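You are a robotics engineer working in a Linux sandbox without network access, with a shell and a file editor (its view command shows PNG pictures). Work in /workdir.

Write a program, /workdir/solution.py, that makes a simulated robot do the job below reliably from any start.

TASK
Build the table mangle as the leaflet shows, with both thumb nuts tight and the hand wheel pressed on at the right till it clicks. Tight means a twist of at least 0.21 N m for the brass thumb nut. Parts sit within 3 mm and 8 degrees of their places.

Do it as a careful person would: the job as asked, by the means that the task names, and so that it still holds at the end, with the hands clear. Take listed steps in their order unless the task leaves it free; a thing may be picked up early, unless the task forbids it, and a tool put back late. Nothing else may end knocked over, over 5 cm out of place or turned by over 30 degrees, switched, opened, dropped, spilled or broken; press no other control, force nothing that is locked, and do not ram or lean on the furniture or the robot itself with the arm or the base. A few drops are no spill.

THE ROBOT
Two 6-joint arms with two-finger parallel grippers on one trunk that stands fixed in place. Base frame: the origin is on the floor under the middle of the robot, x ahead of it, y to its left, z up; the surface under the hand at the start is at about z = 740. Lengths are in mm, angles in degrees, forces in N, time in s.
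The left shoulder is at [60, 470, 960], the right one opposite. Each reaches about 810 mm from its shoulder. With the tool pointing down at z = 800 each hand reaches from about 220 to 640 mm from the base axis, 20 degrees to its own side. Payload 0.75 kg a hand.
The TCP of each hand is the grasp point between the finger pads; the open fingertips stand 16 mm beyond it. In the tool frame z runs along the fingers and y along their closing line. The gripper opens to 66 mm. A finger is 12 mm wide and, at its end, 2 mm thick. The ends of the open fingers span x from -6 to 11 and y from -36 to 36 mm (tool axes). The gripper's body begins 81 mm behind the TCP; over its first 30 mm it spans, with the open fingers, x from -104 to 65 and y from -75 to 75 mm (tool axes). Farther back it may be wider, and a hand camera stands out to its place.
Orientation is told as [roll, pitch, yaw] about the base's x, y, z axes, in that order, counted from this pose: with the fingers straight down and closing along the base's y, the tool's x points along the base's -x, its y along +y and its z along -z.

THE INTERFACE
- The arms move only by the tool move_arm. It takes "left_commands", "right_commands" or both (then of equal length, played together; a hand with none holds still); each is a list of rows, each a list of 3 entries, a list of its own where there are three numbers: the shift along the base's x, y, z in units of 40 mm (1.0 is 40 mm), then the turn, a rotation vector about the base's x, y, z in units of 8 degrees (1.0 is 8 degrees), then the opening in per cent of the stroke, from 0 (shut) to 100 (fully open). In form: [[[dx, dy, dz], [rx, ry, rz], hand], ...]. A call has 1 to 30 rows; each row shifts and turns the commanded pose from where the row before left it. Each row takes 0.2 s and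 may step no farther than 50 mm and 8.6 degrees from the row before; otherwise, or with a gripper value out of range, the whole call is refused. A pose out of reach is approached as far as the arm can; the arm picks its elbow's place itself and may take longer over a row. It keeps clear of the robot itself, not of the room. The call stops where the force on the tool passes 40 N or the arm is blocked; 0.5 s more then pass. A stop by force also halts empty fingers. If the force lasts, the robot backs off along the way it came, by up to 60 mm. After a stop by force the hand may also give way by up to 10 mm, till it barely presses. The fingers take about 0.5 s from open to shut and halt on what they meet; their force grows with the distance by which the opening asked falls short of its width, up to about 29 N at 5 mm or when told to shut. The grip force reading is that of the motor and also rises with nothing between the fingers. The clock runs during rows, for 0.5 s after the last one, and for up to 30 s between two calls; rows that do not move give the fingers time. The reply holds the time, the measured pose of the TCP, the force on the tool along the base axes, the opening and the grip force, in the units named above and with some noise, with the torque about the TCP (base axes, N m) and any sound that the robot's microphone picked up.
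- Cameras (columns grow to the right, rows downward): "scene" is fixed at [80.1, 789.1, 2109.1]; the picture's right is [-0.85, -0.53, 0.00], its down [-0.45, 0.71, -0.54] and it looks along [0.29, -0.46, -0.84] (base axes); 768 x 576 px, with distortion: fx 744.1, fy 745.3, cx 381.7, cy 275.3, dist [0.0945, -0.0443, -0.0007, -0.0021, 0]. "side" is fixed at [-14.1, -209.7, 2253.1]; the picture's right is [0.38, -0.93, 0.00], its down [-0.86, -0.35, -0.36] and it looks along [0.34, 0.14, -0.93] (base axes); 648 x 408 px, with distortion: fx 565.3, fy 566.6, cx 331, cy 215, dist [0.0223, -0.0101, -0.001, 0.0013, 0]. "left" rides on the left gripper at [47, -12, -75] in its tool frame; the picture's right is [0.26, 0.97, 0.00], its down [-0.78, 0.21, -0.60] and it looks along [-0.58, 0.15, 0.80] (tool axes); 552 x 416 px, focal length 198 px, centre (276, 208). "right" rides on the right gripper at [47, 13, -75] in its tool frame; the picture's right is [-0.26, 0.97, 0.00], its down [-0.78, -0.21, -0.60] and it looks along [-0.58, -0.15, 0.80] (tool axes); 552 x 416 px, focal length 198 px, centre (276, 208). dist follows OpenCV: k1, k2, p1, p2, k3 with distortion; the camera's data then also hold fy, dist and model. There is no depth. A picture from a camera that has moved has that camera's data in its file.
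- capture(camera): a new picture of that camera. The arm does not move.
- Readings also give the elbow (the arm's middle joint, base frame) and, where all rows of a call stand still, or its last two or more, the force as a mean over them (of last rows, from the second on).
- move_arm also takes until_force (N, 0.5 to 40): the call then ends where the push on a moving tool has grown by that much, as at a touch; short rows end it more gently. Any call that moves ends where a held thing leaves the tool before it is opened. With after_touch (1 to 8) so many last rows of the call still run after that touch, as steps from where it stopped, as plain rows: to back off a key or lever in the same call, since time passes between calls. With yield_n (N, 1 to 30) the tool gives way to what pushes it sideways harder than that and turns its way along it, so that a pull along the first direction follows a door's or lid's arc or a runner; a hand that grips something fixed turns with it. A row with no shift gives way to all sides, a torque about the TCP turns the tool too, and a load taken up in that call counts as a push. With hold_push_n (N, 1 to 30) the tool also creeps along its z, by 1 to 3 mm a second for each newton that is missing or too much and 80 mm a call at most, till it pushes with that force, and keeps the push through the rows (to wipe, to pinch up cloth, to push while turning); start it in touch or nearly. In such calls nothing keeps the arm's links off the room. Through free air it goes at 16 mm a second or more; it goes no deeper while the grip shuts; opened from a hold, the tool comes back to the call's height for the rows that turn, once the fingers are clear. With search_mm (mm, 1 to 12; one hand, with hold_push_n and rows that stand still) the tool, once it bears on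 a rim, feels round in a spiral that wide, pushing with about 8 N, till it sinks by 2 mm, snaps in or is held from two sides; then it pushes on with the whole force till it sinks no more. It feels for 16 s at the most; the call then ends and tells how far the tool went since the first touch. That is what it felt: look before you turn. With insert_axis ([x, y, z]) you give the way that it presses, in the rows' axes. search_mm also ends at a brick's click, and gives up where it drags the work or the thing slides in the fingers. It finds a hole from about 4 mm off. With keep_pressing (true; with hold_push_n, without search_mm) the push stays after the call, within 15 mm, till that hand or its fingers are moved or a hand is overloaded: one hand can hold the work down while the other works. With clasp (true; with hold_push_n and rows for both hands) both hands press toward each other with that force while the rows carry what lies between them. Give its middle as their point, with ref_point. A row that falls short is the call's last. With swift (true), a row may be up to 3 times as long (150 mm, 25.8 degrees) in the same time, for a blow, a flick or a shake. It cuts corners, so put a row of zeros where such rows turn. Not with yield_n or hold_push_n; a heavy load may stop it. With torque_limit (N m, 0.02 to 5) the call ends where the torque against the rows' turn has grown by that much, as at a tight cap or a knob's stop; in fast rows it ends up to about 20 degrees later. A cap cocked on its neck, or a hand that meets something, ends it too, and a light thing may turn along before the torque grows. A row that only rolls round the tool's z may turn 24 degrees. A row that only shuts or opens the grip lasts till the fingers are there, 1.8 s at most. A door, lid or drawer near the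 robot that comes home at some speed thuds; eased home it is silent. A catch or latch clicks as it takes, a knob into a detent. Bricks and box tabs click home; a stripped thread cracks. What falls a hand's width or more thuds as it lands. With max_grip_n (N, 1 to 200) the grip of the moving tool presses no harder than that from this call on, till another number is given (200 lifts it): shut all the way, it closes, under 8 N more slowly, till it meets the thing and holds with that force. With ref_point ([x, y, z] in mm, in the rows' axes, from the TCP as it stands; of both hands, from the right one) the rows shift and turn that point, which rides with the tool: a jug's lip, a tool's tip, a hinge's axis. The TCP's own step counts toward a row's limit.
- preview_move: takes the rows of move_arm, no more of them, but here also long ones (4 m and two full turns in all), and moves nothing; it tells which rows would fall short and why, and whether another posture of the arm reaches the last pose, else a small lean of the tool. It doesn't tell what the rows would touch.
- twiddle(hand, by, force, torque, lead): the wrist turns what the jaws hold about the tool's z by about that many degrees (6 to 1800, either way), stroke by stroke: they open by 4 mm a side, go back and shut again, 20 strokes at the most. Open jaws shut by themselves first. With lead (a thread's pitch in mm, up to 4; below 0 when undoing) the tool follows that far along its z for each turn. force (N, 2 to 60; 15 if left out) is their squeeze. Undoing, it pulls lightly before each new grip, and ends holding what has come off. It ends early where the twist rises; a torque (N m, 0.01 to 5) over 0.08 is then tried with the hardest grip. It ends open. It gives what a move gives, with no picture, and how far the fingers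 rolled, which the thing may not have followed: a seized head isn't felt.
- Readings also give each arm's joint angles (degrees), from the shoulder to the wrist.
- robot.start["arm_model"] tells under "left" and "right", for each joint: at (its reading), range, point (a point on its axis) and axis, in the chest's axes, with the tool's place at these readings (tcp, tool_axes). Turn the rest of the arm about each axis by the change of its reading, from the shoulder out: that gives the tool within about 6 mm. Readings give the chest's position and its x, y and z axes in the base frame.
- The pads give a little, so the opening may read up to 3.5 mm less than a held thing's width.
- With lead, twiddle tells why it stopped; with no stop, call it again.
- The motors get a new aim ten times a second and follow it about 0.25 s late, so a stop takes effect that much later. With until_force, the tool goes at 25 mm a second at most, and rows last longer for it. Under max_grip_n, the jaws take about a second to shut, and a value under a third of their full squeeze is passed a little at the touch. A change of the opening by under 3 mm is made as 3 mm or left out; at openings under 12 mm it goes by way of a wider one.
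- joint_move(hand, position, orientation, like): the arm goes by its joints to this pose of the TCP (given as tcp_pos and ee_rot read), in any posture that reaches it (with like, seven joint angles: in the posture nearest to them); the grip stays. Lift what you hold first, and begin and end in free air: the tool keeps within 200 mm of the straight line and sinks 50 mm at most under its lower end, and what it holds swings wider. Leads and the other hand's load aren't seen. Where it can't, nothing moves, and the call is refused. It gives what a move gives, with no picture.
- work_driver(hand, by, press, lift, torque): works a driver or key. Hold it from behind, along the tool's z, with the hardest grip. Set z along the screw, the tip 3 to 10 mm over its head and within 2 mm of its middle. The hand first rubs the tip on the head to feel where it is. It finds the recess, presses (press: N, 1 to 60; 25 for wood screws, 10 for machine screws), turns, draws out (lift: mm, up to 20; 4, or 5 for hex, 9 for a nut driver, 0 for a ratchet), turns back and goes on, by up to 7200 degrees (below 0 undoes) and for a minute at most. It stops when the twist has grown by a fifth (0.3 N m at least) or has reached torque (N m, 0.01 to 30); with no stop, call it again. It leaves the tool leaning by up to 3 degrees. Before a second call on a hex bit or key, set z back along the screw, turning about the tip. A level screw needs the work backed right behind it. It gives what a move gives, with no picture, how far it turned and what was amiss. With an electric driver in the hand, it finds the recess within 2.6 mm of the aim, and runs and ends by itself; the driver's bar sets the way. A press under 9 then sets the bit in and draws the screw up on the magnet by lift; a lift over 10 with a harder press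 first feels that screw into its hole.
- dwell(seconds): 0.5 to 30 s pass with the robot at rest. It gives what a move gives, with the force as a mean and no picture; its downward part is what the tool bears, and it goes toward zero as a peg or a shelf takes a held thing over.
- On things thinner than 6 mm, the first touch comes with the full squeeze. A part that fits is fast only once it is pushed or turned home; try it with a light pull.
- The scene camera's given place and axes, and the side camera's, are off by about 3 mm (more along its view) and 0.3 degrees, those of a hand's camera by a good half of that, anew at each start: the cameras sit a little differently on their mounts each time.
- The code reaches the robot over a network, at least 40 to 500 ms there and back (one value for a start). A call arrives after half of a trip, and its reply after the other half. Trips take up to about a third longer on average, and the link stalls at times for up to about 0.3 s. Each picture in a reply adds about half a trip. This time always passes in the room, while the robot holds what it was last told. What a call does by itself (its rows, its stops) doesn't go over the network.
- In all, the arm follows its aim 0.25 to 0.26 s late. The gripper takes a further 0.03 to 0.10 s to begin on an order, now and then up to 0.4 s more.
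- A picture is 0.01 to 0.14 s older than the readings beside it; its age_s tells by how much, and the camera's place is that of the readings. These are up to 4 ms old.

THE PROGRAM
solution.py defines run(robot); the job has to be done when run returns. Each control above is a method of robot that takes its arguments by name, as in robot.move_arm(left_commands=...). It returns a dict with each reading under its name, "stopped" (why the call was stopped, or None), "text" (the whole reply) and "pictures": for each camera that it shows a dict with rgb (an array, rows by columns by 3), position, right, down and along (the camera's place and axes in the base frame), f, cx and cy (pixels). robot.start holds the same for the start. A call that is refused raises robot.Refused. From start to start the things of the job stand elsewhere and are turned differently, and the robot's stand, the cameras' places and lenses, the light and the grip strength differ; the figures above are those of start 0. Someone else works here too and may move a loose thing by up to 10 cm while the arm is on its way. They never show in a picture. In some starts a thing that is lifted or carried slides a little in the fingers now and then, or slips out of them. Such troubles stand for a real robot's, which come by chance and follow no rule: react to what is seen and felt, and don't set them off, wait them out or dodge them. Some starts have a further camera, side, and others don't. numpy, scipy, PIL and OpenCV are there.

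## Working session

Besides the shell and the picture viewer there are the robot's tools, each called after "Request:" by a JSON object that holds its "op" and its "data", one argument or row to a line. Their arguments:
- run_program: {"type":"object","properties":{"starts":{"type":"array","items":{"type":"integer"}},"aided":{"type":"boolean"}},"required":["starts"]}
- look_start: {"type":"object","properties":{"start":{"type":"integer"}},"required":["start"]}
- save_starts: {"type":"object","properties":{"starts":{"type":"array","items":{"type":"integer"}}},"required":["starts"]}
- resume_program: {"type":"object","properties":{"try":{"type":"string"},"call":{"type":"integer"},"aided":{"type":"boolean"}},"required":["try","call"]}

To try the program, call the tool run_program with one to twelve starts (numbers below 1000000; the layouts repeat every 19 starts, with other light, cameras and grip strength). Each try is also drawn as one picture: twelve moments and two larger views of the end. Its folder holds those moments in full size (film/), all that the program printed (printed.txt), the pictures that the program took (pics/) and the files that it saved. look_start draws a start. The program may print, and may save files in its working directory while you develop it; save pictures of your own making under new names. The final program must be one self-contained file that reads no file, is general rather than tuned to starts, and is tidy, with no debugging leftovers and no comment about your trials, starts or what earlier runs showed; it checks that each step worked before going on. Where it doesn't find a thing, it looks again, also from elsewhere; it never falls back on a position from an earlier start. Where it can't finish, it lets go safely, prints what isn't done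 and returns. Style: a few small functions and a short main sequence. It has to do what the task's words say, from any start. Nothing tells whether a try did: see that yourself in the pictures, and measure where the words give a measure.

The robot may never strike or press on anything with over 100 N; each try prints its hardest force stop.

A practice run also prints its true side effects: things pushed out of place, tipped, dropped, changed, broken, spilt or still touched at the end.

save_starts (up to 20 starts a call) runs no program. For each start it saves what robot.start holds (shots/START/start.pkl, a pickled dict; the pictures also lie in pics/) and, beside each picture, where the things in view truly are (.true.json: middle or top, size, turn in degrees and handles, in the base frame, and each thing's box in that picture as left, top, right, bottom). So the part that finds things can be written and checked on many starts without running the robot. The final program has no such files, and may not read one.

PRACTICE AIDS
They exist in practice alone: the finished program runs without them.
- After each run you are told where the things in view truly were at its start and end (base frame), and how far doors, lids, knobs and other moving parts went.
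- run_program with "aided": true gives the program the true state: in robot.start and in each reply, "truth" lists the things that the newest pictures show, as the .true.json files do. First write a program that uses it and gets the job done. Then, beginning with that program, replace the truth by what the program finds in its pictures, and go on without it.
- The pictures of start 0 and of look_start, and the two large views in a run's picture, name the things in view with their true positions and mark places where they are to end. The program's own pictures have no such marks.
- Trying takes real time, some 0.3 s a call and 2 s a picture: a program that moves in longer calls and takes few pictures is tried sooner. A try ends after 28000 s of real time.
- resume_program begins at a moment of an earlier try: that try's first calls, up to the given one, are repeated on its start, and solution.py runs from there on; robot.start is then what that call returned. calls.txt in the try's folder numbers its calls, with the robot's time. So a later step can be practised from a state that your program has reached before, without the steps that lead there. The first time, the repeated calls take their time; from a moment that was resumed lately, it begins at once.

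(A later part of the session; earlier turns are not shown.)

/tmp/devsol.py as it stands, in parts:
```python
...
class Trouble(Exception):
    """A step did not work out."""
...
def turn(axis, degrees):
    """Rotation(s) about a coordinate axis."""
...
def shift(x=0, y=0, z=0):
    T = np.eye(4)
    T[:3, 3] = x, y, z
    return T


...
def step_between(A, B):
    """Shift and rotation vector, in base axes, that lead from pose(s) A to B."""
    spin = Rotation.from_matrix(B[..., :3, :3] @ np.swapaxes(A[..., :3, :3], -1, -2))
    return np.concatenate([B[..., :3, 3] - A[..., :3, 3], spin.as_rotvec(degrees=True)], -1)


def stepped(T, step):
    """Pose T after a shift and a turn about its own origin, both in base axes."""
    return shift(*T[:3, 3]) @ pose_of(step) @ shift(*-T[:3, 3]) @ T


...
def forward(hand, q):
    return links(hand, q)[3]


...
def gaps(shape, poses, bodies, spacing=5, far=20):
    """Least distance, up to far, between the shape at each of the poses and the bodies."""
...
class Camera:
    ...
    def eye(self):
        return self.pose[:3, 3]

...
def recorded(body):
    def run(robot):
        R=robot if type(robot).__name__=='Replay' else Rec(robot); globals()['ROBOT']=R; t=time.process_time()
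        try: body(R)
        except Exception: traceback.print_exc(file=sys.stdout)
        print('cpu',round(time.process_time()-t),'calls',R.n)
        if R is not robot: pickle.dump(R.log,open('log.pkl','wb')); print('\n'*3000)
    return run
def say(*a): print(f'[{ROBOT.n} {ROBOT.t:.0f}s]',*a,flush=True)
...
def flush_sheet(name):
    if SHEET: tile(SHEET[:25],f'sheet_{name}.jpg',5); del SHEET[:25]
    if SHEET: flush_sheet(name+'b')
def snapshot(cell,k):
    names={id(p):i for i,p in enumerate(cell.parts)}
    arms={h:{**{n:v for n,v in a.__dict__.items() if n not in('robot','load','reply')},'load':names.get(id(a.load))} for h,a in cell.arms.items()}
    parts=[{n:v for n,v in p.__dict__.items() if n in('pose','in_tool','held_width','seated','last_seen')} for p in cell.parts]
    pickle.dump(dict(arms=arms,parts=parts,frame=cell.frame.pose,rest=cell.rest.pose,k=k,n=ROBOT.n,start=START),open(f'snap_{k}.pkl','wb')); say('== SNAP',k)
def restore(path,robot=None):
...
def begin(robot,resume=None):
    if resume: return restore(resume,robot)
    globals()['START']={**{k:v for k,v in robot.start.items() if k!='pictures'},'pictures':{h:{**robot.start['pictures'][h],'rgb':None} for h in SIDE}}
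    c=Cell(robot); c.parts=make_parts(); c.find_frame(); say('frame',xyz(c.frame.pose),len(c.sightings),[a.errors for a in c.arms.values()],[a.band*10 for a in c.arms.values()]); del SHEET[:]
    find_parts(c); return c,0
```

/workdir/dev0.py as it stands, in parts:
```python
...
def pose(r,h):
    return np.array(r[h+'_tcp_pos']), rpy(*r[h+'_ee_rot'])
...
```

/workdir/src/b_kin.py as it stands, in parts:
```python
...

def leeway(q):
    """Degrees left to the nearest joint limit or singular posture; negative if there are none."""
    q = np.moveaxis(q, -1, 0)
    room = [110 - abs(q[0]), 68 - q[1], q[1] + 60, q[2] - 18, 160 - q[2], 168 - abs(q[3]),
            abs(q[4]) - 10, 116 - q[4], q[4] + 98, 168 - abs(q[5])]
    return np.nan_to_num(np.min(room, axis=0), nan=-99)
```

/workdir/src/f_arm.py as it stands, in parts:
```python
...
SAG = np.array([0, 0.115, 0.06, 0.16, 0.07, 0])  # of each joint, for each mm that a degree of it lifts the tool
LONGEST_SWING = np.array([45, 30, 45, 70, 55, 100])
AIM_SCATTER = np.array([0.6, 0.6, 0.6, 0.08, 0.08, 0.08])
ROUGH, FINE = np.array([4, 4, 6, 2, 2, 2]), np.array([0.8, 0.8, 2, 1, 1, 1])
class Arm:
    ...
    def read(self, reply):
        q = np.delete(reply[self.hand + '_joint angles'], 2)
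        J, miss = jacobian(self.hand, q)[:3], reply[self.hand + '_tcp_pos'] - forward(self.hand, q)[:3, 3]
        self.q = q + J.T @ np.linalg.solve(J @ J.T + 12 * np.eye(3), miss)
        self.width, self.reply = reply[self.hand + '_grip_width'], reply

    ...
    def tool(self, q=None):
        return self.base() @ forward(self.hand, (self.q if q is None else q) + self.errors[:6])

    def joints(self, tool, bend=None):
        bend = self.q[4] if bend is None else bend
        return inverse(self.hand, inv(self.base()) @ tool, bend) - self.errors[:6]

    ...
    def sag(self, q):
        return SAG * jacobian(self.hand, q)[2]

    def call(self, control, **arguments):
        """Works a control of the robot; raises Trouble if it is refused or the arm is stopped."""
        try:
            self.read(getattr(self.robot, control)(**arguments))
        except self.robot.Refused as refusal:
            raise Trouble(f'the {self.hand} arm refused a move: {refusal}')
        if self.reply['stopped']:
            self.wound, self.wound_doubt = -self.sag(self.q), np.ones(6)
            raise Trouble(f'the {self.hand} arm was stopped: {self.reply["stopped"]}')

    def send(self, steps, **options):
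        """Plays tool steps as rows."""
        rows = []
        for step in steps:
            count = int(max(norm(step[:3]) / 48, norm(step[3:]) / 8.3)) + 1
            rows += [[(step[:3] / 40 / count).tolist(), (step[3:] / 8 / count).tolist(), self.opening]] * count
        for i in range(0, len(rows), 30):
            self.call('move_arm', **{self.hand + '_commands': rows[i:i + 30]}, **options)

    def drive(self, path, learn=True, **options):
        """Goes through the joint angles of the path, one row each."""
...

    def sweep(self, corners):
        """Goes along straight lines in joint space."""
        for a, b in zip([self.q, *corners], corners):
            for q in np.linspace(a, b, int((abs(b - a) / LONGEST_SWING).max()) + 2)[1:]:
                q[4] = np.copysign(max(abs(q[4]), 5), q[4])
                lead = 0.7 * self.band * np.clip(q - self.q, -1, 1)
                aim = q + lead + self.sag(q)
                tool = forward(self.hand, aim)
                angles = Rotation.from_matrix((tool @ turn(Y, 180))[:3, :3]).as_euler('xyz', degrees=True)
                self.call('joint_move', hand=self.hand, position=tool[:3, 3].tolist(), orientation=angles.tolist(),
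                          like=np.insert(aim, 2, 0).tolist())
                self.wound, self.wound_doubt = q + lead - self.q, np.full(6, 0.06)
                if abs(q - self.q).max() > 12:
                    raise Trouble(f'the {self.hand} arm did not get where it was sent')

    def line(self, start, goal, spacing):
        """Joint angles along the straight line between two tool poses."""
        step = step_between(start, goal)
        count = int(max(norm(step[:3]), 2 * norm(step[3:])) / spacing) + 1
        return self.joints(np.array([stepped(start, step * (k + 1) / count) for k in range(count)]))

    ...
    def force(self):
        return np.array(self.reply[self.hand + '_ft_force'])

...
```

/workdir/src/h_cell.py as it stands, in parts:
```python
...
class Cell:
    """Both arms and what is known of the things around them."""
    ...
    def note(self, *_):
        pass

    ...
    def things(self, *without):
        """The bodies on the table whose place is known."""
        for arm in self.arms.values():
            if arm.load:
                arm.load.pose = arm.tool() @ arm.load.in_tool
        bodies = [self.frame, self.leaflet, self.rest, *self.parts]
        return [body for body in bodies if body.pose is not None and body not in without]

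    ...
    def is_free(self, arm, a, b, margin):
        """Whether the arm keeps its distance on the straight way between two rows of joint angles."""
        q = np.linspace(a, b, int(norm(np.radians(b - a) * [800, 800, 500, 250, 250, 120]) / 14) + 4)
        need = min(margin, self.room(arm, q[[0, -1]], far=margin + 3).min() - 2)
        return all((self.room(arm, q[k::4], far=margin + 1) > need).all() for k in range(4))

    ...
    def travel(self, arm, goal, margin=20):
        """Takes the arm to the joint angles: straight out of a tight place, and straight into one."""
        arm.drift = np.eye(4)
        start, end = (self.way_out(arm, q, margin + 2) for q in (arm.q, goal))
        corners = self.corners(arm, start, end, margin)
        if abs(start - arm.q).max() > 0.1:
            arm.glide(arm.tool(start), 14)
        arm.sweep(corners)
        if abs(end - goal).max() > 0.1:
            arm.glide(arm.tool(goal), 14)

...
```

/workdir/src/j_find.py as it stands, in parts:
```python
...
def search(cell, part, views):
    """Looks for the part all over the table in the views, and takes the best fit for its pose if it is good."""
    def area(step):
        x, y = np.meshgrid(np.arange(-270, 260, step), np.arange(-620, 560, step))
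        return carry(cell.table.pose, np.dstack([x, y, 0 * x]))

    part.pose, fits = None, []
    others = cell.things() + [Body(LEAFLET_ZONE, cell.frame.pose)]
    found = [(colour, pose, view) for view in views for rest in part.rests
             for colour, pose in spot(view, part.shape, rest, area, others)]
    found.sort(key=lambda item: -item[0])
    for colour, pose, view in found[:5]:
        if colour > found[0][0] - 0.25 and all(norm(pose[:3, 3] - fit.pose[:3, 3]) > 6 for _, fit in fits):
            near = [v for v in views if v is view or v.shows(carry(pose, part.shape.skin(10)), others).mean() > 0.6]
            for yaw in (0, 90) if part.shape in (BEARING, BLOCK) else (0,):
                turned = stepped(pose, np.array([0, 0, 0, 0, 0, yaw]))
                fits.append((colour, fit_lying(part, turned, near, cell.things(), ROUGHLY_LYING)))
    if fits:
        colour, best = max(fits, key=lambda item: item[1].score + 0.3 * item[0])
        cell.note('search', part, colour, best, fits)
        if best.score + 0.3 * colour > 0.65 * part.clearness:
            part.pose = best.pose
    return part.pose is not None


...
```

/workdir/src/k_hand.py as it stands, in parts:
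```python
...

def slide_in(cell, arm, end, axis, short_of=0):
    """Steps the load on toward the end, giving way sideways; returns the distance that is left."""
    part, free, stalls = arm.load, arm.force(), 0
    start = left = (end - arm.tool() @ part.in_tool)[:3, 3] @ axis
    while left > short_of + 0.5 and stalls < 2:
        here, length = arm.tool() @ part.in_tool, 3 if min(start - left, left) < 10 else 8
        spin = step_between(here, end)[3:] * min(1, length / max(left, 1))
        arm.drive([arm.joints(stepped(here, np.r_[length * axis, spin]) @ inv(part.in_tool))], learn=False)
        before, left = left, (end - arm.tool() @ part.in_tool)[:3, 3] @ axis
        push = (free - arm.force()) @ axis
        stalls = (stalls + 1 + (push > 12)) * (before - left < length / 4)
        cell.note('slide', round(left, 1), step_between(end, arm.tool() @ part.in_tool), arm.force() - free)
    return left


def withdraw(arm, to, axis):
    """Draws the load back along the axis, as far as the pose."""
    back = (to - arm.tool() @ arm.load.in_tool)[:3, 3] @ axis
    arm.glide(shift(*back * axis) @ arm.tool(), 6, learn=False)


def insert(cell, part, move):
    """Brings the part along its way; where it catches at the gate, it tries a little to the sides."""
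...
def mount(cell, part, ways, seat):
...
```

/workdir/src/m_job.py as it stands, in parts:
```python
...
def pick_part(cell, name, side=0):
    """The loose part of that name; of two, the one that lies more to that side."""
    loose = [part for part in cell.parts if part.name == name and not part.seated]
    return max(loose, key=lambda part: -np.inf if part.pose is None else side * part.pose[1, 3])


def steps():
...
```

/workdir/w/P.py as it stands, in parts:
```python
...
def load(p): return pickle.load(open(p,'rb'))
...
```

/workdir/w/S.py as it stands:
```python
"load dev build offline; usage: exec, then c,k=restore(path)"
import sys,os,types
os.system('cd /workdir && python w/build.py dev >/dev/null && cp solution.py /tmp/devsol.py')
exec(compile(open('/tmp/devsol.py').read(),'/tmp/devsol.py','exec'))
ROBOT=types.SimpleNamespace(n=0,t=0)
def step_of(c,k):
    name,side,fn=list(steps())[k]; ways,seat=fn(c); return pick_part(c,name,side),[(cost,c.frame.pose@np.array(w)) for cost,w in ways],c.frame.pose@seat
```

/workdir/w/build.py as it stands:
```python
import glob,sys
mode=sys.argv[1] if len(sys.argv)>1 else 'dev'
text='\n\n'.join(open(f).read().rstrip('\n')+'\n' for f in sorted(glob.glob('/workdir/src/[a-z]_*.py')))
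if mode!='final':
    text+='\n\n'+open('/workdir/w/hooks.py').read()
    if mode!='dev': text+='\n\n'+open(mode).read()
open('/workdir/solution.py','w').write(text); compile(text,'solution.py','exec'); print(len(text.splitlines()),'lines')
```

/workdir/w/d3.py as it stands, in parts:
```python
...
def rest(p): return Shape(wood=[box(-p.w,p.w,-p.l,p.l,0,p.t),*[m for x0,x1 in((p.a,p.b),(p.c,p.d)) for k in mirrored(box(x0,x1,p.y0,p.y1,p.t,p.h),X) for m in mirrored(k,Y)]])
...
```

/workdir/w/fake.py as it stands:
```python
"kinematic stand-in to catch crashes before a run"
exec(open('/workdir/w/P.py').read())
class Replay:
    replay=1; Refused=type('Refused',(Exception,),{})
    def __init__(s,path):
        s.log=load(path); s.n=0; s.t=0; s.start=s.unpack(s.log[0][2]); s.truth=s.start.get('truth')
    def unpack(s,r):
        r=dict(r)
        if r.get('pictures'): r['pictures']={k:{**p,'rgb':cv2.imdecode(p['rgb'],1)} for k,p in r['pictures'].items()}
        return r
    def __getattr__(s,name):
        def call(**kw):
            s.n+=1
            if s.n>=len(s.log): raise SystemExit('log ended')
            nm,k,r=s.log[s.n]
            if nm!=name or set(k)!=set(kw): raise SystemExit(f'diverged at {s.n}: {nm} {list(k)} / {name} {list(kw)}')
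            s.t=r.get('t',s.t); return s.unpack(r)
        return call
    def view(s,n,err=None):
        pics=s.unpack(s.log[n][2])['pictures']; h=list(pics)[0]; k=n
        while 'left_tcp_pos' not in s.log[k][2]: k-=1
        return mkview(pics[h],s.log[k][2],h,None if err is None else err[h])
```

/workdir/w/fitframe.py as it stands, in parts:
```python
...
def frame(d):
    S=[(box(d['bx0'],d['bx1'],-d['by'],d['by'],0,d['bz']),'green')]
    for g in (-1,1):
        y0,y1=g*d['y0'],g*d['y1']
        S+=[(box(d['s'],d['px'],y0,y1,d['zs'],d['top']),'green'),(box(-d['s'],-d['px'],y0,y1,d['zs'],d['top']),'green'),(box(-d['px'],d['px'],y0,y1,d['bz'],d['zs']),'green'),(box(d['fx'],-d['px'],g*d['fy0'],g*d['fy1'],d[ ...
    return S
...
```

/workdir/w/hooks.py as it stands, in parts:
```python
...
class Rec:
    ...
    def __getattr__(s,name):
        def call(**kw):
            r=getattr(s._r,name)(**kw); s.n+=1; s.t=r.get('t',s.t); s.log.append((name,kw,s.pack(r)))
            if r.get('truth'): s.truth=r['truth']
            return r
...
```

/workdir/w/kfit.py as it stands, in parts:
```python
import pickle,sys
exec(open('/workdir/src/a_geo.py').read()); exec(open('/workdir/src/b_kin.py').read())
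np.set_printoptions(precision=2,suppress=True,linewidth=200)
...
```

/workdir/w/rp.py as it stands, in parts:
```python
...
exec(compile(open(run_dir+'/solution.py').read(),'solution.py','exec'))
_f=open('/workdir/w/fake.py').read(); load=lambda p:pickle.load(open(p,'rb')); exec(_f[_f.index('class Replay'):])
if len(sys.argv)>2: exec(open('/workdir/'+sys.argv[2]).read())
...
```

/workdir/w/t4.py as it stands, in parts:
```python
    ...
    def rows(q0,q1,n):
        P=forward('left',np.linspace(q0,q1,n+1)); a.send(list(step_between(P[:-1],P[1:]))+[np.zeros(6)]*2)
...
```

```bash
cd /workdir && cat > w/ed.py <<'EOF'
def sub(p,a,b):
    p='/workdir/src/'+p; s=open(p).read(); assert s.count(a)==1,(p,a,s.count(a)); open(p,'w').write(s.replace(a,b))
def between(p,a,b,new):
    p='/workdir/src/'+p; s=open(p).read(); i=s.index(a); j=s.index(b,i+1) if b else len(s); open(p,'w').write(s[:i]+new+s[j:])
EOF
python - <<'EOF'
exec(open('/workdir/w/ed.py').read())
sub('j_find.py','''    if fits:
''','''    fits = [(colour, fit) for colour, fit in fits if gaps(part.shape, fit.pose[None], cell.things())[0] > -3]
    if fits:
''')
between('k_hand.py','def slide_in(','def withdraw(','''def slide_in(cell, arm, end, axis):
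    """Steps the load on toward the end, along the line that its guides allow; returns the distance that is left."""
    part, free, stalls = arm.load, arm.force(), 0
    here = track = arm.tool() @ part.in_tool
    start = left = (end - here)[:3, 3] @ axis
    while left > 0.7 and stalls < (1 if left < 2.5 else 2):
        length = min(3 if min(start - left, left - 4) < 9 else 8, left + 1)
        spin = step_between(track, end)[3:] * min(1, length / left)
        ahead = (length + (here - track)[:3, 3] @ axis) * axis
        arm.drive([arm.joints(stepped(track, np.r_[ahead, spin]) @ inv(part.in_tool))], learn=False)
        here = arm.tool() @ part.in_tool
        before, left = left, (end - here)[:3, 3] @ axis
        stalls = (stalls + 1 + ((free - arm.force()) @ axis > 12)) * (before - left < length / 3)
        if before - left > length * 0.6:
            track = here
        cell.note('slide', round(left, 1), step_between(end, here), arm.force() - free)
    return left


''')
EOF
cat > w/job.py <<'EOF'
def job(robot):
    c,k0=begin(robot,RESUME); FIX(c)
    for k,(name,side,fn) in enumerate(steps()):
        if k<k0 or k in SKIP: continue
        snapshot(c,k)
        if k>LAST: break
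        say('=====',name,side)
        try:
            part=pick_part(c,name,side); mount(c,part,*fn(c)); say('seated',part.seated); part.seated=True
        finally: flush_sheet(str(k))
RESUME=None; LAST=99; SKIP=[]; FIX=lambda c:None
run=recorded(job)
exec(open('/workdir/w/cfg.py').read())
EOF
sed -i "s#^exec(open('/workdir/w/cfg.py').read())##" w/job.py
cat > w/go.sh <<'EOF'
#!/bin/bash
# usage: go.sh 'python config lines'
cd /workdir; (cat w/job.py; echo "$1") > w/cur.py; python w/build.py w/cur.py
EOF
cat > w/out.sh <<'EOF'
#!/bin/bash
# usage: out.sh [run] [exclude regex]
cd /workdir; r=${1:-$(ls runs | tail -1)}; r=$(ls -d runs/$r* | head -1); grep -v '^$' $r/printed.txt | grep -Ev "${2:-search|\] frame  |\] settle|\] glide}" | sed -e 's/ sd \[.*//' -e 's/^\[\([0-9]*\) [0-9]*s\]/\1/' -e 's/  */ /g' | cut -c1-${3:-150}
EOF
chmod +x w/*.sh; w/go.sh "RESUME='/workdir/runs/020_start20/snap_1.pkl'; LAST=6
def FIX(c): c.parts[10].pose=shift(415,306,740)@turn(Z,11)"
```

```text
1635 lines
```

Request:
{"op": "resume_program", "data": {
  "try": "020_start20",
  "call": 148
}}

```text
start 20: the program ran to its end; ended at 283 s after 86 calls; force stops 0; side effects: mangle bearing0 is still touched; picture: runs/021_start20/film.png
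truly, at the start (base frame, mm): drip pan middle [412.0, -161.0, 752.0], turned -107.0 degrees; wooden bearing middle [413.0, 309.0, 753.0], turned -79.0 degrees; pressure block middle [469.0, 88.0, 754.0], turned -125.0 degrees; rubber buffer middle [412.0, 21.0, 752.0], turned -70.0 degrees; wooden bearing middle [423.0, 239.0, 753.0], turned -70.0 degrees; pressure block middle [463.0, 170.0, 754.0], turned -108.0 degrees; rubber buffer middle [471.0, -40.0, 752.0], turned -72.0 degrees; grey roller middle [694.0, 465.0, 768.0], turned -152.0 degrees; cream roller middle [612.0, 438.0, 768.0], turned 28.0 degrees; top bar middle [491.0, 451.0, 753.0], turned -91.0 degrees; feed board middle [385.0, 477.0, 746.0], turned -81.0 degrees; brass thumb nut middle [562.0, -89.0, 748.0], turned -70.0 degrees; brass thumb nut middle [502.0, -142.0, 748.0], turned -125.0 degrees; hand wheel middle [596.0, -208.0, 757.0], turned -103.0 degrees
truly, at the end (base frame, mm): drip pan middle [591.0, 147.0, 764.0], turned -90.0 degrees; wooden bearing middle [478.0, 158.0, 969.0], turned -110.0 degrees; pressure block middle [469.0, 88.0, 754.0], turned -125.0 degrees; rubber buffer middle [412.0, 21.0, 752.0], turned -70.0 degrees; wooden bearing middle [590.0, 55.0, 803.0], turned -90.0 degrees; pressure block middle [377.0, 171.0, 755.0], turned -112.0 degrees; rubber buffer middle [471.0, -40.0, 752.0], turned -72.0 degrees; grey roller middle [694.0, 465.0, 768.0], turned -152.0 degrees; cream roller middle [612.0, 438.0, 768.0], turned 28.0 degrees; top bar middle [491.0, 451.0, 753.0], turned -91.0 degrees; feed board middle [385.0, 477.0, 746.0], turned -81.0 degrees; brass thumb nut middle [562.0, -89.0, 748.0], turned -70.0 degrees; brass thumb nut middle [502.0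, -142.0, 748.0], turned -125.0 degrees; hand wheel middle [596.0, -208.0, 757.0], turned -103.0 degrees; roller rest middle [650.0, 458.0, 748.0], turned -62.0 degrees
```

```bash
cd /workdir; w/out.sh | head -170
```

```text
148 == SNAP 1
148 ===== bearing -1
148 take:l c1.0 w25 t54 az20^ L29 z-0
156 loose bearing left 0.84 237 [-1. 0.2 -0.2 0.1 -0.1 -0.1]
158 loose bearing left 0.79 220 [ 0.5 0.2 -0.3 -0. -0. -0.1]
160 width 24.4 25 32.7 [-0.5 0.3 -0.1 0.3 -0.4 0.2]
162 held bearing left 0.84 195 [ 0.1 0.1 -0.5 0.1 0.3 -0.1]
162 put:l c1.5 w25 t53 az-1^ L11 z49
168 held bearing left 0.85 196 [ 0. -0.1 0.2 -0. 0. -0.2]
170 held bearing left 0.82 189 [-0. 0.1 0.4 0. 0.1 -0.1]
174 approach [ 0.1 1.2 3.7 0.2 -0.1 -0.2]
178 approach [-0.4 -1.2 -4.5 0.2 0.4 0.1]
182 approach [ 0. -0.7 -0.9 -0.1 -0.1 -0.1]
183 slide 114.8 [ -0.1 -0.4 114.8 -0. 0.1 -0.1] [-0.8 0.7 -0.5]
184 slide 113.1 [ 0.2 -1.4 113.1 -0.2 -0.1 -0.2] [ 0.3 0. -0.5]
185 slide 110.5 [ -0.3 -0.7 110.5 -0.1 0. -0.2] [-0.4 1. -0.8]
186 slide 105.6 [ -0.2 -0.1 105.6 0.3 0.2 -0.2] [-1.3 2.9 0.5]
187 slide 99.2 [ 0.1 -0.9 99.2 0.2 -0. -0.3] [-0.8 0. -0.4]
188 slide 93.3 [ 0.5 -0.8 93.3 0.1 -0. -0.2] [-2.1 0.3 0.3]
189 slide 88.1 [ 0.7 -0.7 88.1 -0. -0. 0. ] [-3.6 2.2 2.4]
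190 slide 82.7 [ 0.7 -1.2 82.7 -0.2 -0.3 0.3] [-2.9 2.3 1.4]
191 slide 76.6 [ 0.7 -1.1 76.6 -0.3 -0.3 0.2] [-2.6 2.3 1.1]
192 slide 70.8 [ 0.6 -1.2 70.8 -0.4 -0.4 0.2] [-1.8 2.3 1.2]
193 slide 65.7 [ 0.8 -1.2 65.7 -0.4 -0.4 0.2] [-3.6 1.9 1.5]
194 slide 60.2 [ 0.7 -1.3 60.2 -0.4 -0.4 0.2] [-2.2 0.9 0.8]
195 slide 53.7 [ 0.6 -1.2 53.7 -0.3 -0.4 0.1] [-2.3 0.8 1.4]
196 slide 45.2 [ 0.2 -1. 45.2 -0. -0.1 -0. ] [-1.2 1.1 0.6]
197 slide 39.4 [ 0.7 -1.2 39.4 -0.3 -0.3 0.2] [-3.1 1.5 1.7]
198 slide 32.4 [ 0.7 -0.8 32.4 -0.1 -0.1 0.1] [-2. 2.2 -0.4]
199 slide 26.6 [ 0.7 -1.1 26.6 -0.2 -0.2 0.1] [-2.5 1.7 0.3]
200 slide 17.1 [ 0.5 -0.4 17.1 -0.1 -0.1 0.3] [-3.1 2.6 0.1]
201 slide 13.0 [ 0.7 -1.3 13. -0.4 -0.2 0.3] [-4.9 2.8 3.2]
202 slide 9.6 [-0.4 0. 9.6 0. -0. 0.4] [-1.9 0.7 -0.3]
203 slide 7.7 [ 0.1 -1.3 7.7 -0.3 -0.1 0.2] [-1.1 1.7 0.7]
204 slide 3.5 [-0.2 -0.9 3.5 -0. 0.2 0. ] [-3. 3.6 0.5]
205 slide -0.3 [-0.2 -0.2 -0.3 -0.1 0.2 0.3] [-2.1 2. 0.9]
206 held bearing left 0.70 69 [ 0.2 -0.3 -1.1 -0.4 -0.4 0.1]
206 misfit [0.9 0.8]
210 seat bearing left 0.63 49 [-0.6 0.3 0.4 0.3 0.3 -0.7]
210 seated True
210 == SNAP 2
210 ===== bearing 1
210 take:l c1.0 w25 t54 az11v L22 z0
218 loose bearing left 0.77 137 [-0.8 0.7 -0.7 0.1 -0.1 -0. ]
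220 loose bearing left 0.63 123 [-0.5 -0.1 0.2 0.1 -0. 0.7]
222 width 24.4 25 33.4 [-0.6 -1.7 -0.8 -0. 0.1 -0.1]
224 held bearing left 0.71 147 [-0.8 0.1 0.5 0.3 4.1 0.4]
224 put:l c2.1 w25 t58 az0v L19 z49
the left arm refused a move: it found no way there; nothing moved
226 put:l c2.1 w25 t58 az0v L19 z49
the left arm refused a move: it found no way there; nothing moved
227 put:l c2.1 w25 t58 az0v L19 z49
the left arm refused a move: it found no way there; nothing moved
228 put:l c2.1 w25 t58 az0v L19 z49
the left arm refused a move: it found no way there; nothing moved
Traceback (most recent call last):
 File "solution.py", line 1577, in run
 try: body(R)
 ~~~~^^^
 File "solution.py", line 1629, in job
 part=pick_part(c,name,side); mount(c,part,*fn(c)); say('seated',part.seated); part.seated=True
 ~~~~~^^^^^^^^^^^^^^^
 File "solution.py", line 1528, in mount
 raise Trouble(f'the {part.name} is not in its place')
<run_path>.Trouble: the bearing is not in its place
cpu 11 calls 230
```

```bash
cd /workdir && python - <<'EOF'
exec(open('/workdir/w/S.py').read())
L=pickle.load(open('runs/021_start20/log.pkl','rb'))
c,k=restore('runs/021_start20/snap_2.pkl'); a=c.arms['left']
for n,(name,kw,r) in enumerate(L):
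    if n>=74 and 'left_tcp_pos' in r: print(n+148,name,np.delete(r['left_joint angles'],2),r['left_tcp_pos'],np.delete(kw['like'],2) if 'like' in kw else '')
EOF
tail -12 runs/021_start20/calls.txt | cut -c1-260
```

```text
222 move_arm [ 46.5  33.5 136.3  67.5 -48.7 -16.6] [400.3, 312.9, 762.4] 
223 move_arm [ 46.5  26.3 137.5  72.1 -46.6 -23.3] [401.8, 310.4, 795.1] 
225 joint_move [ 46.5  17.5 139.7  72.6 -46.5 -23.9] [405.6, 306.6, 841.6] [ 46.5  16.  140.2  72.  -46.8 -23.3]
226 joint_move [ 41.8  15.6 127.4  24.  -20.7  13. ] [438.7, 169.7, 883.0] [ 41.8  14.  126.8  23.6 -21.1  13.3]
227 joint_move [ 41.8   9.6 128.7  24.7 -20.4  12.2] [437.3, 171.6, 924.7] [ 41.8   8.  129.   23.9 -20.9  13. ]
228 joint_move [ 41.8   3.5 130.1  24.8 -20.5  12.2] [433.1, 176.0, 965.6] [ 41.8   2.  130.3  24.6 -20.6  12.2]
229 joint_move [ 41.8  -2.6 131.4  25.2 -20.4  11.8] [426.5, 182.4, 1006.1] [ 41.8  -4.  131.7  24.7 -20.7  12.2]
230 joint_move [ 36.6   5.7 115.6 -17.2   4.9  42.4] [469.9, 172.0, 979.5] [ 36.7   5.4 114.8 -23.6   5.   48.5]
219 270.5 s move_arm
220 270.6 s capture
221 271.5 s move_arm
222 272.7 s move_arm
223 274.1 s move_arm
224 274.2 s capture
225 275.8 s joint_move
226 277.6 s joint_move
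227 278.9 s joint_move
228 280.2 s joint_move
229 281.4 s joint_move
230 283.2 s joint_move
```

```bash
cd /workdir && cat > w/t5.py <<'EOF'
def job(robot):
    c0,_=restore('/workdir/runs/020_start20/snap_0.pkl'); c=Cell(robot); a=c.arms['left']; c.frame.pose=c.table.pose=c0.frame.pose; c.parts=c0.parts; a.errors=c0.arms['left'].errors
    def jm(q,tag=''):
        q=np.array(q,float); aim=q+a.sag(q); T=forward('left',aim); R=T[:3,:3]@inv(turn(Y,180)[:3,:3]); t=robot.t; q0=a.q
        room=c.room(a,np.linspace(q0,q,12),far=90)
        try:
            r=robot.joint_move(hand='left',position=T[:3,3].tolist(),orientation=Rotation.from_matrix(R).as_euler('xyz',degrees=True).tolist(),like=np.insert(aim,2,0).tolist()); a.read(r)
            say(tag,q,T[:3,3].round(),'room',room.min().round(),room[-1].round(),f'dt {robot.t-t:.1f}','err',abs(q-a.q).max().round(1),r['stopped'] or '')
        except robot.Refused as e: say(tag,q,T[:3,3].round(),'room',room.min().round(),room[-1].round(),'REFUSED',e)
    jm([5,30,40,0,100,70])
    for q in ([3.5,27,82.5,-2,-32,68],[5,30,40,0,100,70],[5,28,61,0,34,70],[3.5,27,82.5,-2,-32,68],[5,28,61,0,34,70],[5,28,61,0,-34,70],[5,27,82,0,34,70],[5,27,82,0,-10,70],[5,27,82,0,-32,70],[20,0,80,0,80,0]): jm(q)
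    for z in (80,60,45,35,25,18,12): jm(a.joints(c.frame.pose@shift(-19,95,190+16+z)@turn(Z,-20)@turn(Y,150),1),f'over post {z}')
    jm([20,0,80,0,80,0])
    for z in (120,60,40,30,20,12): jm(a.joints(shift(365,130,756+z)@turn(Z,-45)@turn(Y,180),1),f'table {z}')
    jm([41.8,-4,131,24,-21,12]); jm([41.8,14,127,24,-21,13])
    for q in ([41.8,14,127,24,-5,13],[41.8,14,127,24,-21,13],[37,10,113,24,-21,13],[41.8,14,127,24,-21,13],[41.8,14,127,-24,5,50],[41.8,14,127,24,-21,13],[37,14,113,-24,5,50],[36.7,5.4,114.8,-23.6,5,48.5],[31.6,13,99,-72,30,85]): jm(q)
run=recorded(job)
EOF
python w/build.py w/t5.py
```

```text
1637 lines
```

Request:
{"op": "run_program", "data": {
  "starts": [20]
}}

```text
start 20: the program ran to its end; ended at 48 s after 36 calls; force stops 0; side effects: none; picture: runs/022_start20/film.png
truly, at the start (base frame, mm): drip pan middle [412.0, -161.0, 752.0], turned -107.0 degrees; wooden bearing middle [413.0, 309.0, 753.0], turned -79.0 degrees; pressure block middle [469.0, 88.0, 754.0], turned -125.0 degrees; rubber buffer middle [412.0, 21.0, 752.0], turned -70.0 degrees; wooden bearing middle [423.0, 239.0, 753.0], turned -70.0 degrees; pressure block middle [463.0, 170.0, 754.0], turned -108.0 degrees; rubber buffer middle [471.0, -40.0, 752.0], turned -72.0 degrees; grey roller middle [694.0, 465.0, 768.0], turned -152.0 degrees; cream roller middle [612.0, 438.0, 768.0], turned 28.0 degrees; top bar middle [491.0, 451.0, 753.0], turned -91.0 degrees; feed board middle [385.0, 477.0, 746.0], turned -81.0 degrees; brass thumb nut middle [562.0, -89.0, 748.0], turned -70.0 degrees; brass thumb nut middle [502.0, -142.0, 748.0], turned -125.0 degrees; hand wheel middle [596.0, -208.0, 757.0], turned -103.0 degrees
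truly, at the end (base frame, mm): drip pan middle [412.0, -161.0, 752.0], turned -107.0 degrees; wooden bearing middle [413.0, 309.0, 753.0], turned -79.0 degrees; pressure block middle [469.0, 88.0, 754.0], turned -125.0 degrees; rubber buffer middle [412.0, 21.0, 752.0], turned -70.0 degrees; wooden bearing middle [423.0, 239.0, 753.0], turned -70.0 degrees; pressure block middle [463.0, 170.0, 754.0], turned -108.0 degrees; rubber buffer middle [471.0, -40.0, 752.0], turned -72.0 degrees; grey roller middle [694.0, 465.0, 768.0], turned -152.0 degrees; cream roller middle [612.0, 438.0, 768.0], turned 28.0 degrees; top bar middle [491.0, 451.0, 753.0], turned -91.0 degrees; feed board middle [385.0, 477.0, 746.0], turned -81.0 degrees; brass thumb nut middle [562.0, -89.0, 748.0], turned -70.0 degrees; brass thumb nut middle [502.0, -142.0, 748.0], turned -125.0 degrees; hand wheel middle [596.0, -208.0, 757.0], turned -103.0 degrees; roller rest middle [650.0, 458.0, 748.0], turned -62.0 degrees
```

```bash
cd /workdir && w/out.sh
```

```text
1 [ 5. 30. 40. 0. 100. 70.] [ 575. 425. 1107.] room 45.0 63.0 dt 5.0 err 0.8 
1 [ 3.5 27. 82.5 -2. -32. 68. ] [ 722. 426. 1164.] room 63.0 64.0 REFUSED it found no way there; nothing moved
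2 [ 5. 30. 40. 0. 100. 70.] [ 575. 425. 1107.] room 63.0 63.0 dt 0.8 err 0.7 
3 [ 5. 28. 61. 0. 34. 70.] [ 717. 413. 1113.] room 63.0 63.0 dt 2.1 err 0.9 
3 [ 3.5 27. 82.5 -2. -32. 68. ] [ 722. 426. 1164.] room 63.0 64.0 REFUSED it found no way there; nothing moved
4 [ 5. 28. 61. 0. 34. 70.] [ 717. 413. 1113.] room 63.0 63.0 dt 0.9 err 0.9 
5 [ 5. 28. 61. 0. -34. 70.] [ 705. 414. 1336.] room 63.0 63.0 dt 2.1 err 0.9 
6 [ 5. 27. 82. 0. 34. 70.] [654. 418. 959.] room 63.0 64.0 dt 2.1 err 1.0 
7 [ 5. 27. 82. 0. -10. 70.] [ 726. 412. 1092.] room 63.0 64.0 dt 1.7 err 0.8 
8 [ 5. 27. 82. 0. -32. 70.] [ 721. 412. 1168.] room 63.0 64.0 dt 1.2 err 0.8 
9 [20. 0. 80. 0. 80. 0.] [ 457. 326. 1133.] room 63.0 80.0 dt 3.0 err 0.8 
10 over post 80 [23.9 20.5 73.4 -1.3 57. 0.2] [ 572. 247. 1039.] room 67.0 67.0 dt 1.2 err 0.7 
11 over post 60 [23.9 20.9 76.6 -1.4 53.4 0.4] [ 572. 247. 1019.] room 58.0 58.0 dt 0.9 err 0.8 
12 over post 45 [23.9 21.4 78.7 -1.5 50.7 0.6] [ 573. 247. 1004.] room 43.0 43.0 dt 0.9 err 0.8 
13 over post 35 [23.9 21.8 80.1 -1.6 49. 0.7] [573. 247. 994.] room 33.0 33.0 dt 0.8 err 0.8 
14 over post 25 [23.9 22.2 81.3 -1.7 47.3 0.8] [573. 247. 984.] room 30.0 30.0 dt 0.8 err 0.7 
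15 over post 18 [23.9 22.5 82.2 -1.7 46.1 0.9] [573. 247. 977.] room 30.0 30.0 dt 0.8 err 0.9 
16 over post 12 [23.9 22.9 82.9 -1.8 45.1 1. ] [574. 247. 971.] room 30.0 30.0 dt 0.9 err 0.7 
17 [20. 0. 80. 0. 80. 0.] [ 457. 326. 1133.] room 31.0 80.0 dt 1.4 err 0.6 
18 table 120 [47.2 25.8 89.3 1.4 65.6 -2.1] [367. 132. 886.] room 53.0 53.0 dt 1.4 err 0.6 
19 table 60 [47.2 31.5 92.6 1.4 56.7 -2.1] [368. 131. 825.] room 43.0 43.0 dt 1.0 err 0.6 
20 table 40 [47.2 33.7 93.2 1.4 53.9 -2.1] [368. 131. 805.] room 38.0 38.0 dt 0.9 err 0.7 
21 table 30 [47.2 34.8 93.4 1.4 52.5 -2.1] [368. 131. 795.] room 30.0 30.0 dt 0.9 err 0.6 
22 table 20 [47.2 36. 93.5 1.4 51.2 -2.1] [368. 131. 785.] room 20.0 20.0 dt 0.8 err 0.6 
23 table 12 [47.2 37. 93.6 1.4 50.2 -2.1] [369. 131. 777.] room 12.0 12.0 dt 0.9 err 0.6 
24 [ 41.8 -4. 131. 24. -21. 12. ] [ 428. 180. 1035.] room 18.0 77.0 dt 2.2 err 0.4 
25 [ 41.8 14. 127. 24. -21. 13. ] [446. 164. 911.] room 70.0 70.0 dt 1.1 err 0.7 
26 [ 41.8 14. 127. 24. -5. 13. ] [409. 168. 869.] room 63.0 63.0 dt 1.1 err 1.4 
27 [ 41.8 14. 127. 24. -21. 13. ] [446. 164. 911.] room 67.0 70.0 dt 1.1 err 0.7 
28 [ 37. 10. 113. 24. -21. 13.] [ 521. 159. 1050.] room 57.0 73.0 dt 1.1 err 1.0 
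29 [ 41.8 14. 127. 24. -21. 13. ] [446. 164. 911.] room 55.0 70.0 dt 1.1 err 0.7 
30 [ 41.8 14. 127. -24. 5. 50. ] [390. 184. 847.] room 47.0 47.0 dt 1.7 err 2.0 
31 [ 41.8 14. 127. 24. -21. 13. ] [446. 164. 911.] room 54.0 70.0 dt 1.8 err 1.0 
32 [ 37. 14. 113. -24. 5. 50.] [482. 161. 936.] room 68.0 68.0 dt 1.7 err 3.7 
33 [ 36.7 5.4 114.8 -23.6 5. 48.5] [ 475. 169. 1001.] room 70.0 71.0 dt 1.0 err 0.7 
34 [ 31.6 13. 99. -72. 30. 85. ] [ 581. 261. 1047.] room 43.0 71.0 dt 1.7 err 0.9 
cpu 4 calls 34
```

```bash
cd /workdir && python - <<'EOF'
exec(open('/workdir/w/ed.py').read())
sub('b_kin.py','''def leeway(q):''','''def stages(a, b):
    """Stops on the way between two rows of joint angles, close enough to leave no doubt of the posture.

    The wrist passes its straight position with the other joints at rest."""
    corners = [a, b]
    if a[4] * b[4] < 0:
        straight, bend = a + (b - a) * a[4] / (a[4] - b[4]), np.eye(6)[4] * 9 * np.sign(a[4])
        corners = [a, straight + bend, straight - bend, b]
    return [q for u, v in itertools.pairwise(corners)
            for q in np.linspace(u, v, int((abs(v - u) / [45, 30, 45, 55, 55, 100]).max()) + 2)[1:]]


def fill_in(stops, spacing):
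    """Rows of joint angles along the stops, such that the hand moves by about spacing mm a row."""
    levers = np.radians([800, 800, 500, 250, 250, 120])
    return np.vstack([stops[0], *[np.linspace(a, b, int(norm((b - a) * levers) / spacing) + 2)[1:]
                                  for a, b in itertools.pairwise(stops)]])


def leeway(q):''')
sub('f_arm.py','''LONGEST_SWING = np.array([45, 30, 45, 70, 55, 100])
''','')
between('f_arm.py','    def call(','    def send(','''    def take_in(self, reply):
        """Reads the reply to a move; raises Trouble if the arm was stopped."""
        self.read(reply)
        if reply['stopped']:
            self.wound, self.wound_doubt = -self.sag(self.q), np.ones(6)
            raise Trouble(f'the {self.hand} arm was stopped: {reply["stopped"]}')

''')
sub('f_arm.py',"self.call('move_arm', **{self.hand + '_commands': rows[i:i + 30]}, **options)","self.take_in(self.robot.move_arm(**{self.hand + '_commands': rows[i:i + 30]}, **options))")
between('f_arm.py','    def sweep(','    def line(','''    def swing(self, q):
        """Goes straight through joint space to joint angles nearby."""
        lead = 0.7 * self.band * np.clip(q - self.q, -1, 1)
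        aim = q + lead + self.sag(q)
        tool = forward(self.hand, aim)
        angles = Rotation.from_matrix((tool @ turn(Y, 180))[:3, :3]).as_euler('xyz', degrees=True)
        try:
            self.take_in(self.robot.joint_move(hand=self.hand, position=tool[:3, 3].tolist(),
                                               orientation=angles.tolist(), like=np.insert(aim, 2, 0).tolist()))
            self.wound, self.wound_doubt = q + lead - self.q, np.full(6, 0.06)
        except self.robot.Refused:
            self.drive(list(fill_in([self.q, q], 25)[1:]), learn=False)
        if abs(q - self.q).max() > 20:
            raise Trouble(f'the {self.hand} arm did not get where it was sent')

''')
sub('h_cell.py','''        q = np.linspace(a, b, int(norm(np.radians(b - a) * [800, 800, 500, 250, 250, 120]) / 14) + 4)
''','''        q = fill_in([a, *stages(a, b)], 14)
''')
sub('h_cell.py','for k in range(4))','for k in range(min(4, len(q))))')
sub('h_cell.py','''        arm.sweep(corners)
''','''        for a, b in itertools.pairwise([start, *corners]):
            for q in stages(a, b):
                arm.swing(q)
''')
s=open('w/hooks.py').read()
s=s.replace("r=getattr(s._r,name)(**kw); s.n+=1;","""try: r=getattr(s._r,name)(**kw)
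            except s.Refused as e: s.n+=1; s.log.append((name,kw,{'refused':str(e)})); say('REFUSED',name,e,np.array(kw.get('like',0))); raise
            s.n+=1;""")
open('w/hooks.py','w').write(s)
s=open('w/fake.py').read()
s=s.replace("            s.t=r.get('t',s.t); return","            if 'refused' in r: raise s.Refused(r['refused'])\n            s.t=r.get('t',s.t); return")
open('w/fake.py','w').write(s)
EOF
cat runs/022_start20/calls.txt | head -8;  w/go.sh "RESUME='/workdir/runs/021_start20/snap_2.pkl'; LAST=8"
```

```text
1 5.0 s joint_move
2 5.8 s joint_move
3 7.9 s joint_move
4 8.8 s joint_move
5 10.9 s joint_move
6 13.0 s joint_move
7 14.7 s joint_move
8 15.9 s joint_move
1653 lines
```

```bash
cd /workdir && python - <<'EOF'
s=open('w/hooks.py').read()
s=s.replace("except s.Refused as e: s.n+=1; s.log","except s.Refused as e: s.log"); open('w/hooks.py','w').write(s)
s=open('w/fake.py').read()
s=s.replace("s.log=load(path); s.n=0;","s.log=load(path); s.n=0; s.i=0;").replace("            s.n+=1\n            if s.n>=len(s.log)","            s.i+=1\n            if s.i>=len(s.log)").replace("nm,k,r=s.log[s.n]","nm,k,r=s.log[s.i]").replace("            s.t=r.get('t',s.t); return","            s.n+=1; s.t=r.get('t',s.t); return")
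open('w/fake.py','w').write(s)
EOF
w/go.sh "RESUME='/workdir/runs/021_start20/snap_2.pkl'; LAST=8"
```

```text
1653 lines
```

Request:
{"op": "resume_program", "data": {
  "try": "021_start20",
  "call": 210
}}

```text
start 20: the program ran to its end; ended at 363 s after 95 calls; force stops 0; side effects: mangle drive is still touched; picture: runs/023_start20/film.png
truly, at the start (base frame, mm): drip pan middle [412.0, -161.0, 752.0], turned -107.0 degrees; wooden bearing middle [413.0, 309.0, 753.0], turned -79.0 degrees; pressure block middle [469.0, 88.0, 754.0], turned -125.0 degrees; rubber buffer middle [412.0, 21.0, 752.0], turned -70.0 degrees; wooden bearing middle [423.0, 239.0, 753.0], turned -70.0 degrees; pressure block middle [463.0, 170.0, 754.0], turned -108.0 degrees; rubber buffer middle [471.0, -40.0, 752.0], turned -72.0 degrees; grey roller middle [694.0, 465.0, 768.0], turned -152.0 degrees; cream roller middle [612.0, 438.0, 768.0], turned 28.0 degrees; top bar middle [491.0, 451.0, 753.0], turned -91.0 degrees; feed board middle [385.0, 477.0, 746.0], turned -81.0 degrees; brass thumb nut middle [562.0, -89.0, 748.0], turned -70.0 degrees; brass thumb nut middle [502.0, -142.0, 748.0], turned -125.0 degrees; hand wheel middle [596.0, -208.0, 757.0], turned -103.0 degrees
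truly, at the end (base frame, mm): drip pan middle [591.0, 147.0, 764.0], turned -90.0 degrees; wooden bearing middle [590.0, 245.0, 803.0], turned -90.0 degrees; pressure block middle [469.0, 88.0, 754.0], turned -125.0 degrees; rubber buffer middle [412.0, 21.0, 752.0], turned -70.0 degrees; wooden bearing middle [590.0, 55.0, 803.0], turned -90.0 degrees; pressure block middle [377.0, 171.0, 755.0], turned -112.0 degrees; rubber buffer middle [471.0, -40.0, 752.0], turned -72.0 degrees; grey roller middle [627.0, 340.0, 814.0], turned 157.0 degrees; cream roller middle [616.0, 458.0, 768.0], turned -149.0 degrees; top bar middle [491.0, 451.0, 753.0], turned -91.0 degrees; feed board middle [385.0, 477.0, 746.0], turned -81.0 degrees; brass thumb nut middle [562.0, -89.0, 748.0], turned -70.0 degrees; brass thumb nut middle [502.0, -142.0, 748.0], turned -125.0 degrees; hand wheel middle [596.0, -208.0, 757.0], turned -103.0 degrees; roller rest middle [652.0, 478.0, 748.0], turned -59.0 degrees
```

```bash
cd /workdir; w/out.sh 023 'search|\] frame  |\] settle|\] glide|\] slide ([0-9]{3}|[2-9][0-9])' | head -190
```

```text
210 == SNAP 2
210 ===== bearing 1
210 take:l c1.0 w25 t54 az11v L22 z0
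220 loose bearing left 0.77 137 [-0.6 0.7 -0.5 0.1 -0. -0. ]
222 loose bearing left 0.72 139 [-0.4 -0.6 -0.1 0.1 0. -0.5]
224 width 24.4 25 32.8 [-0.3 -0.8 -0.4 -0.3 -0. -0.1]
226 held bearing left 0.71 150 [-0.2 0.5 0.3 0. 2.9 0.7]
226 put:l c2.1 w25 t57 az0v L18 z49
234 held bearing left 0.75 148 [-0.3 -0.3 0.1 -0.4 0.1 -0.7]
236 held bearing left 0.75 148 [ 0.3 0.2 -0.1 -0.2 0. -0. ]
240 approach [-0.6 -1.7 -1. -0.1 0.3 -0.4]
244 approach [ 0.6 -2.1 1.2 0. -0.3 -0.2]
248 approach [ 0.5 1.6 0. 0.2 -0.2 0.3]
252 approach [0.5 0. 0.8 0.1 0.1 0. ]
270 slide 16.7 [ 0.6 0.8 16.7 0.5 -0.7 -0.1] [1. 0.5 2. ]
271 slide 9.5 [ 0.5 0.6 9.5 0.4 -0.6 -0.2] [0. 0.3 2. ]
272 slide 6.5 [ 0.4 0.7 6.5 0.3 -0.5 -0.1] [1. 0.3 2.6]
273 slide 4.0 [ 0.3 0.6 4. 0.1 -0.3 -0.2] [0.8 0.1 1.8]
274 slide 1.9 [ 0.4 0.6 1.9 0.1 -0.2 -0.2] [0.5 0.8 2.7]
275 slide 1.6 [ 0.2 0.6 1.6 0. -0.2 -0.2] [ 1. -0.5 2.8]
276 held bearing left 0.56 24 [-0.6 -0.3 0.3 0.7 -1.3 0.9]
276 misfit [2.5 2.5]
280 seat bearing left 0.71 45 [ 1.5 0.5 -0.5 0.4 0.9 -0.7]
280 seated True
280 == SNAP 3
280 ===== grey roller 0
280 take:l c1.2 w40 t13 az2v L7 z27
288 loose grey roller left 0.86 120 [-0.1 0.2 0.1 -0.1 -0.1 -0. ]
291 loose grey roller left 0.85 106 [ 0.1 -0.5 -0.1 0. 0. 0.1]
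293 width 39.5 40 32.9 [-0.9 0.7 0. 0.1 0.4 -0.1]
295 held grey roller left 0.84 97 [-0.2 0.4 0.1 -0.1 0.1 -0.1]
295 put:l c1.3 w40 t21 az-18v L18 z68
the left arm was stopped: stopped (left hand): the arm was blocked; the commanded pose is now the measured one
298 put:l c1.3 w40 t21 az-18v L18 z68
the left arm was stopped: stopped (left hand): the arm was blocked; the commanded pose is now the measured one
301 put:l c1.3 w40 t21 az-18v L18 z68
the left arm was stopped: stopped (left hand): the arm was blocked; the commanded pose is now the measured one
303 put:l c1.3 w40 t21 az-18v L18 z68
the left arm was stopped: stopped (left hand): the arm was blocked; the commanded pose is now the measured one
Traceback (most recent call last):
 File "solution.py", line 1596, in run
 try: body(R)
 ~~~~^^^
 File "solution.py", line 1648, in job
 part=pick_part(c,name,side); mount(c,part,*fn(c)); say('seated',part.seated); part.seated=True
 ~~~~~^^^^^^^^^^^^^^^
 File "solution.py", line 1545, in mount
 raise Trouble(f'the {part.name} is not in its place')
<run_path>.Trouble: the grey roller is not in its place
cpu 17 calls 305
```

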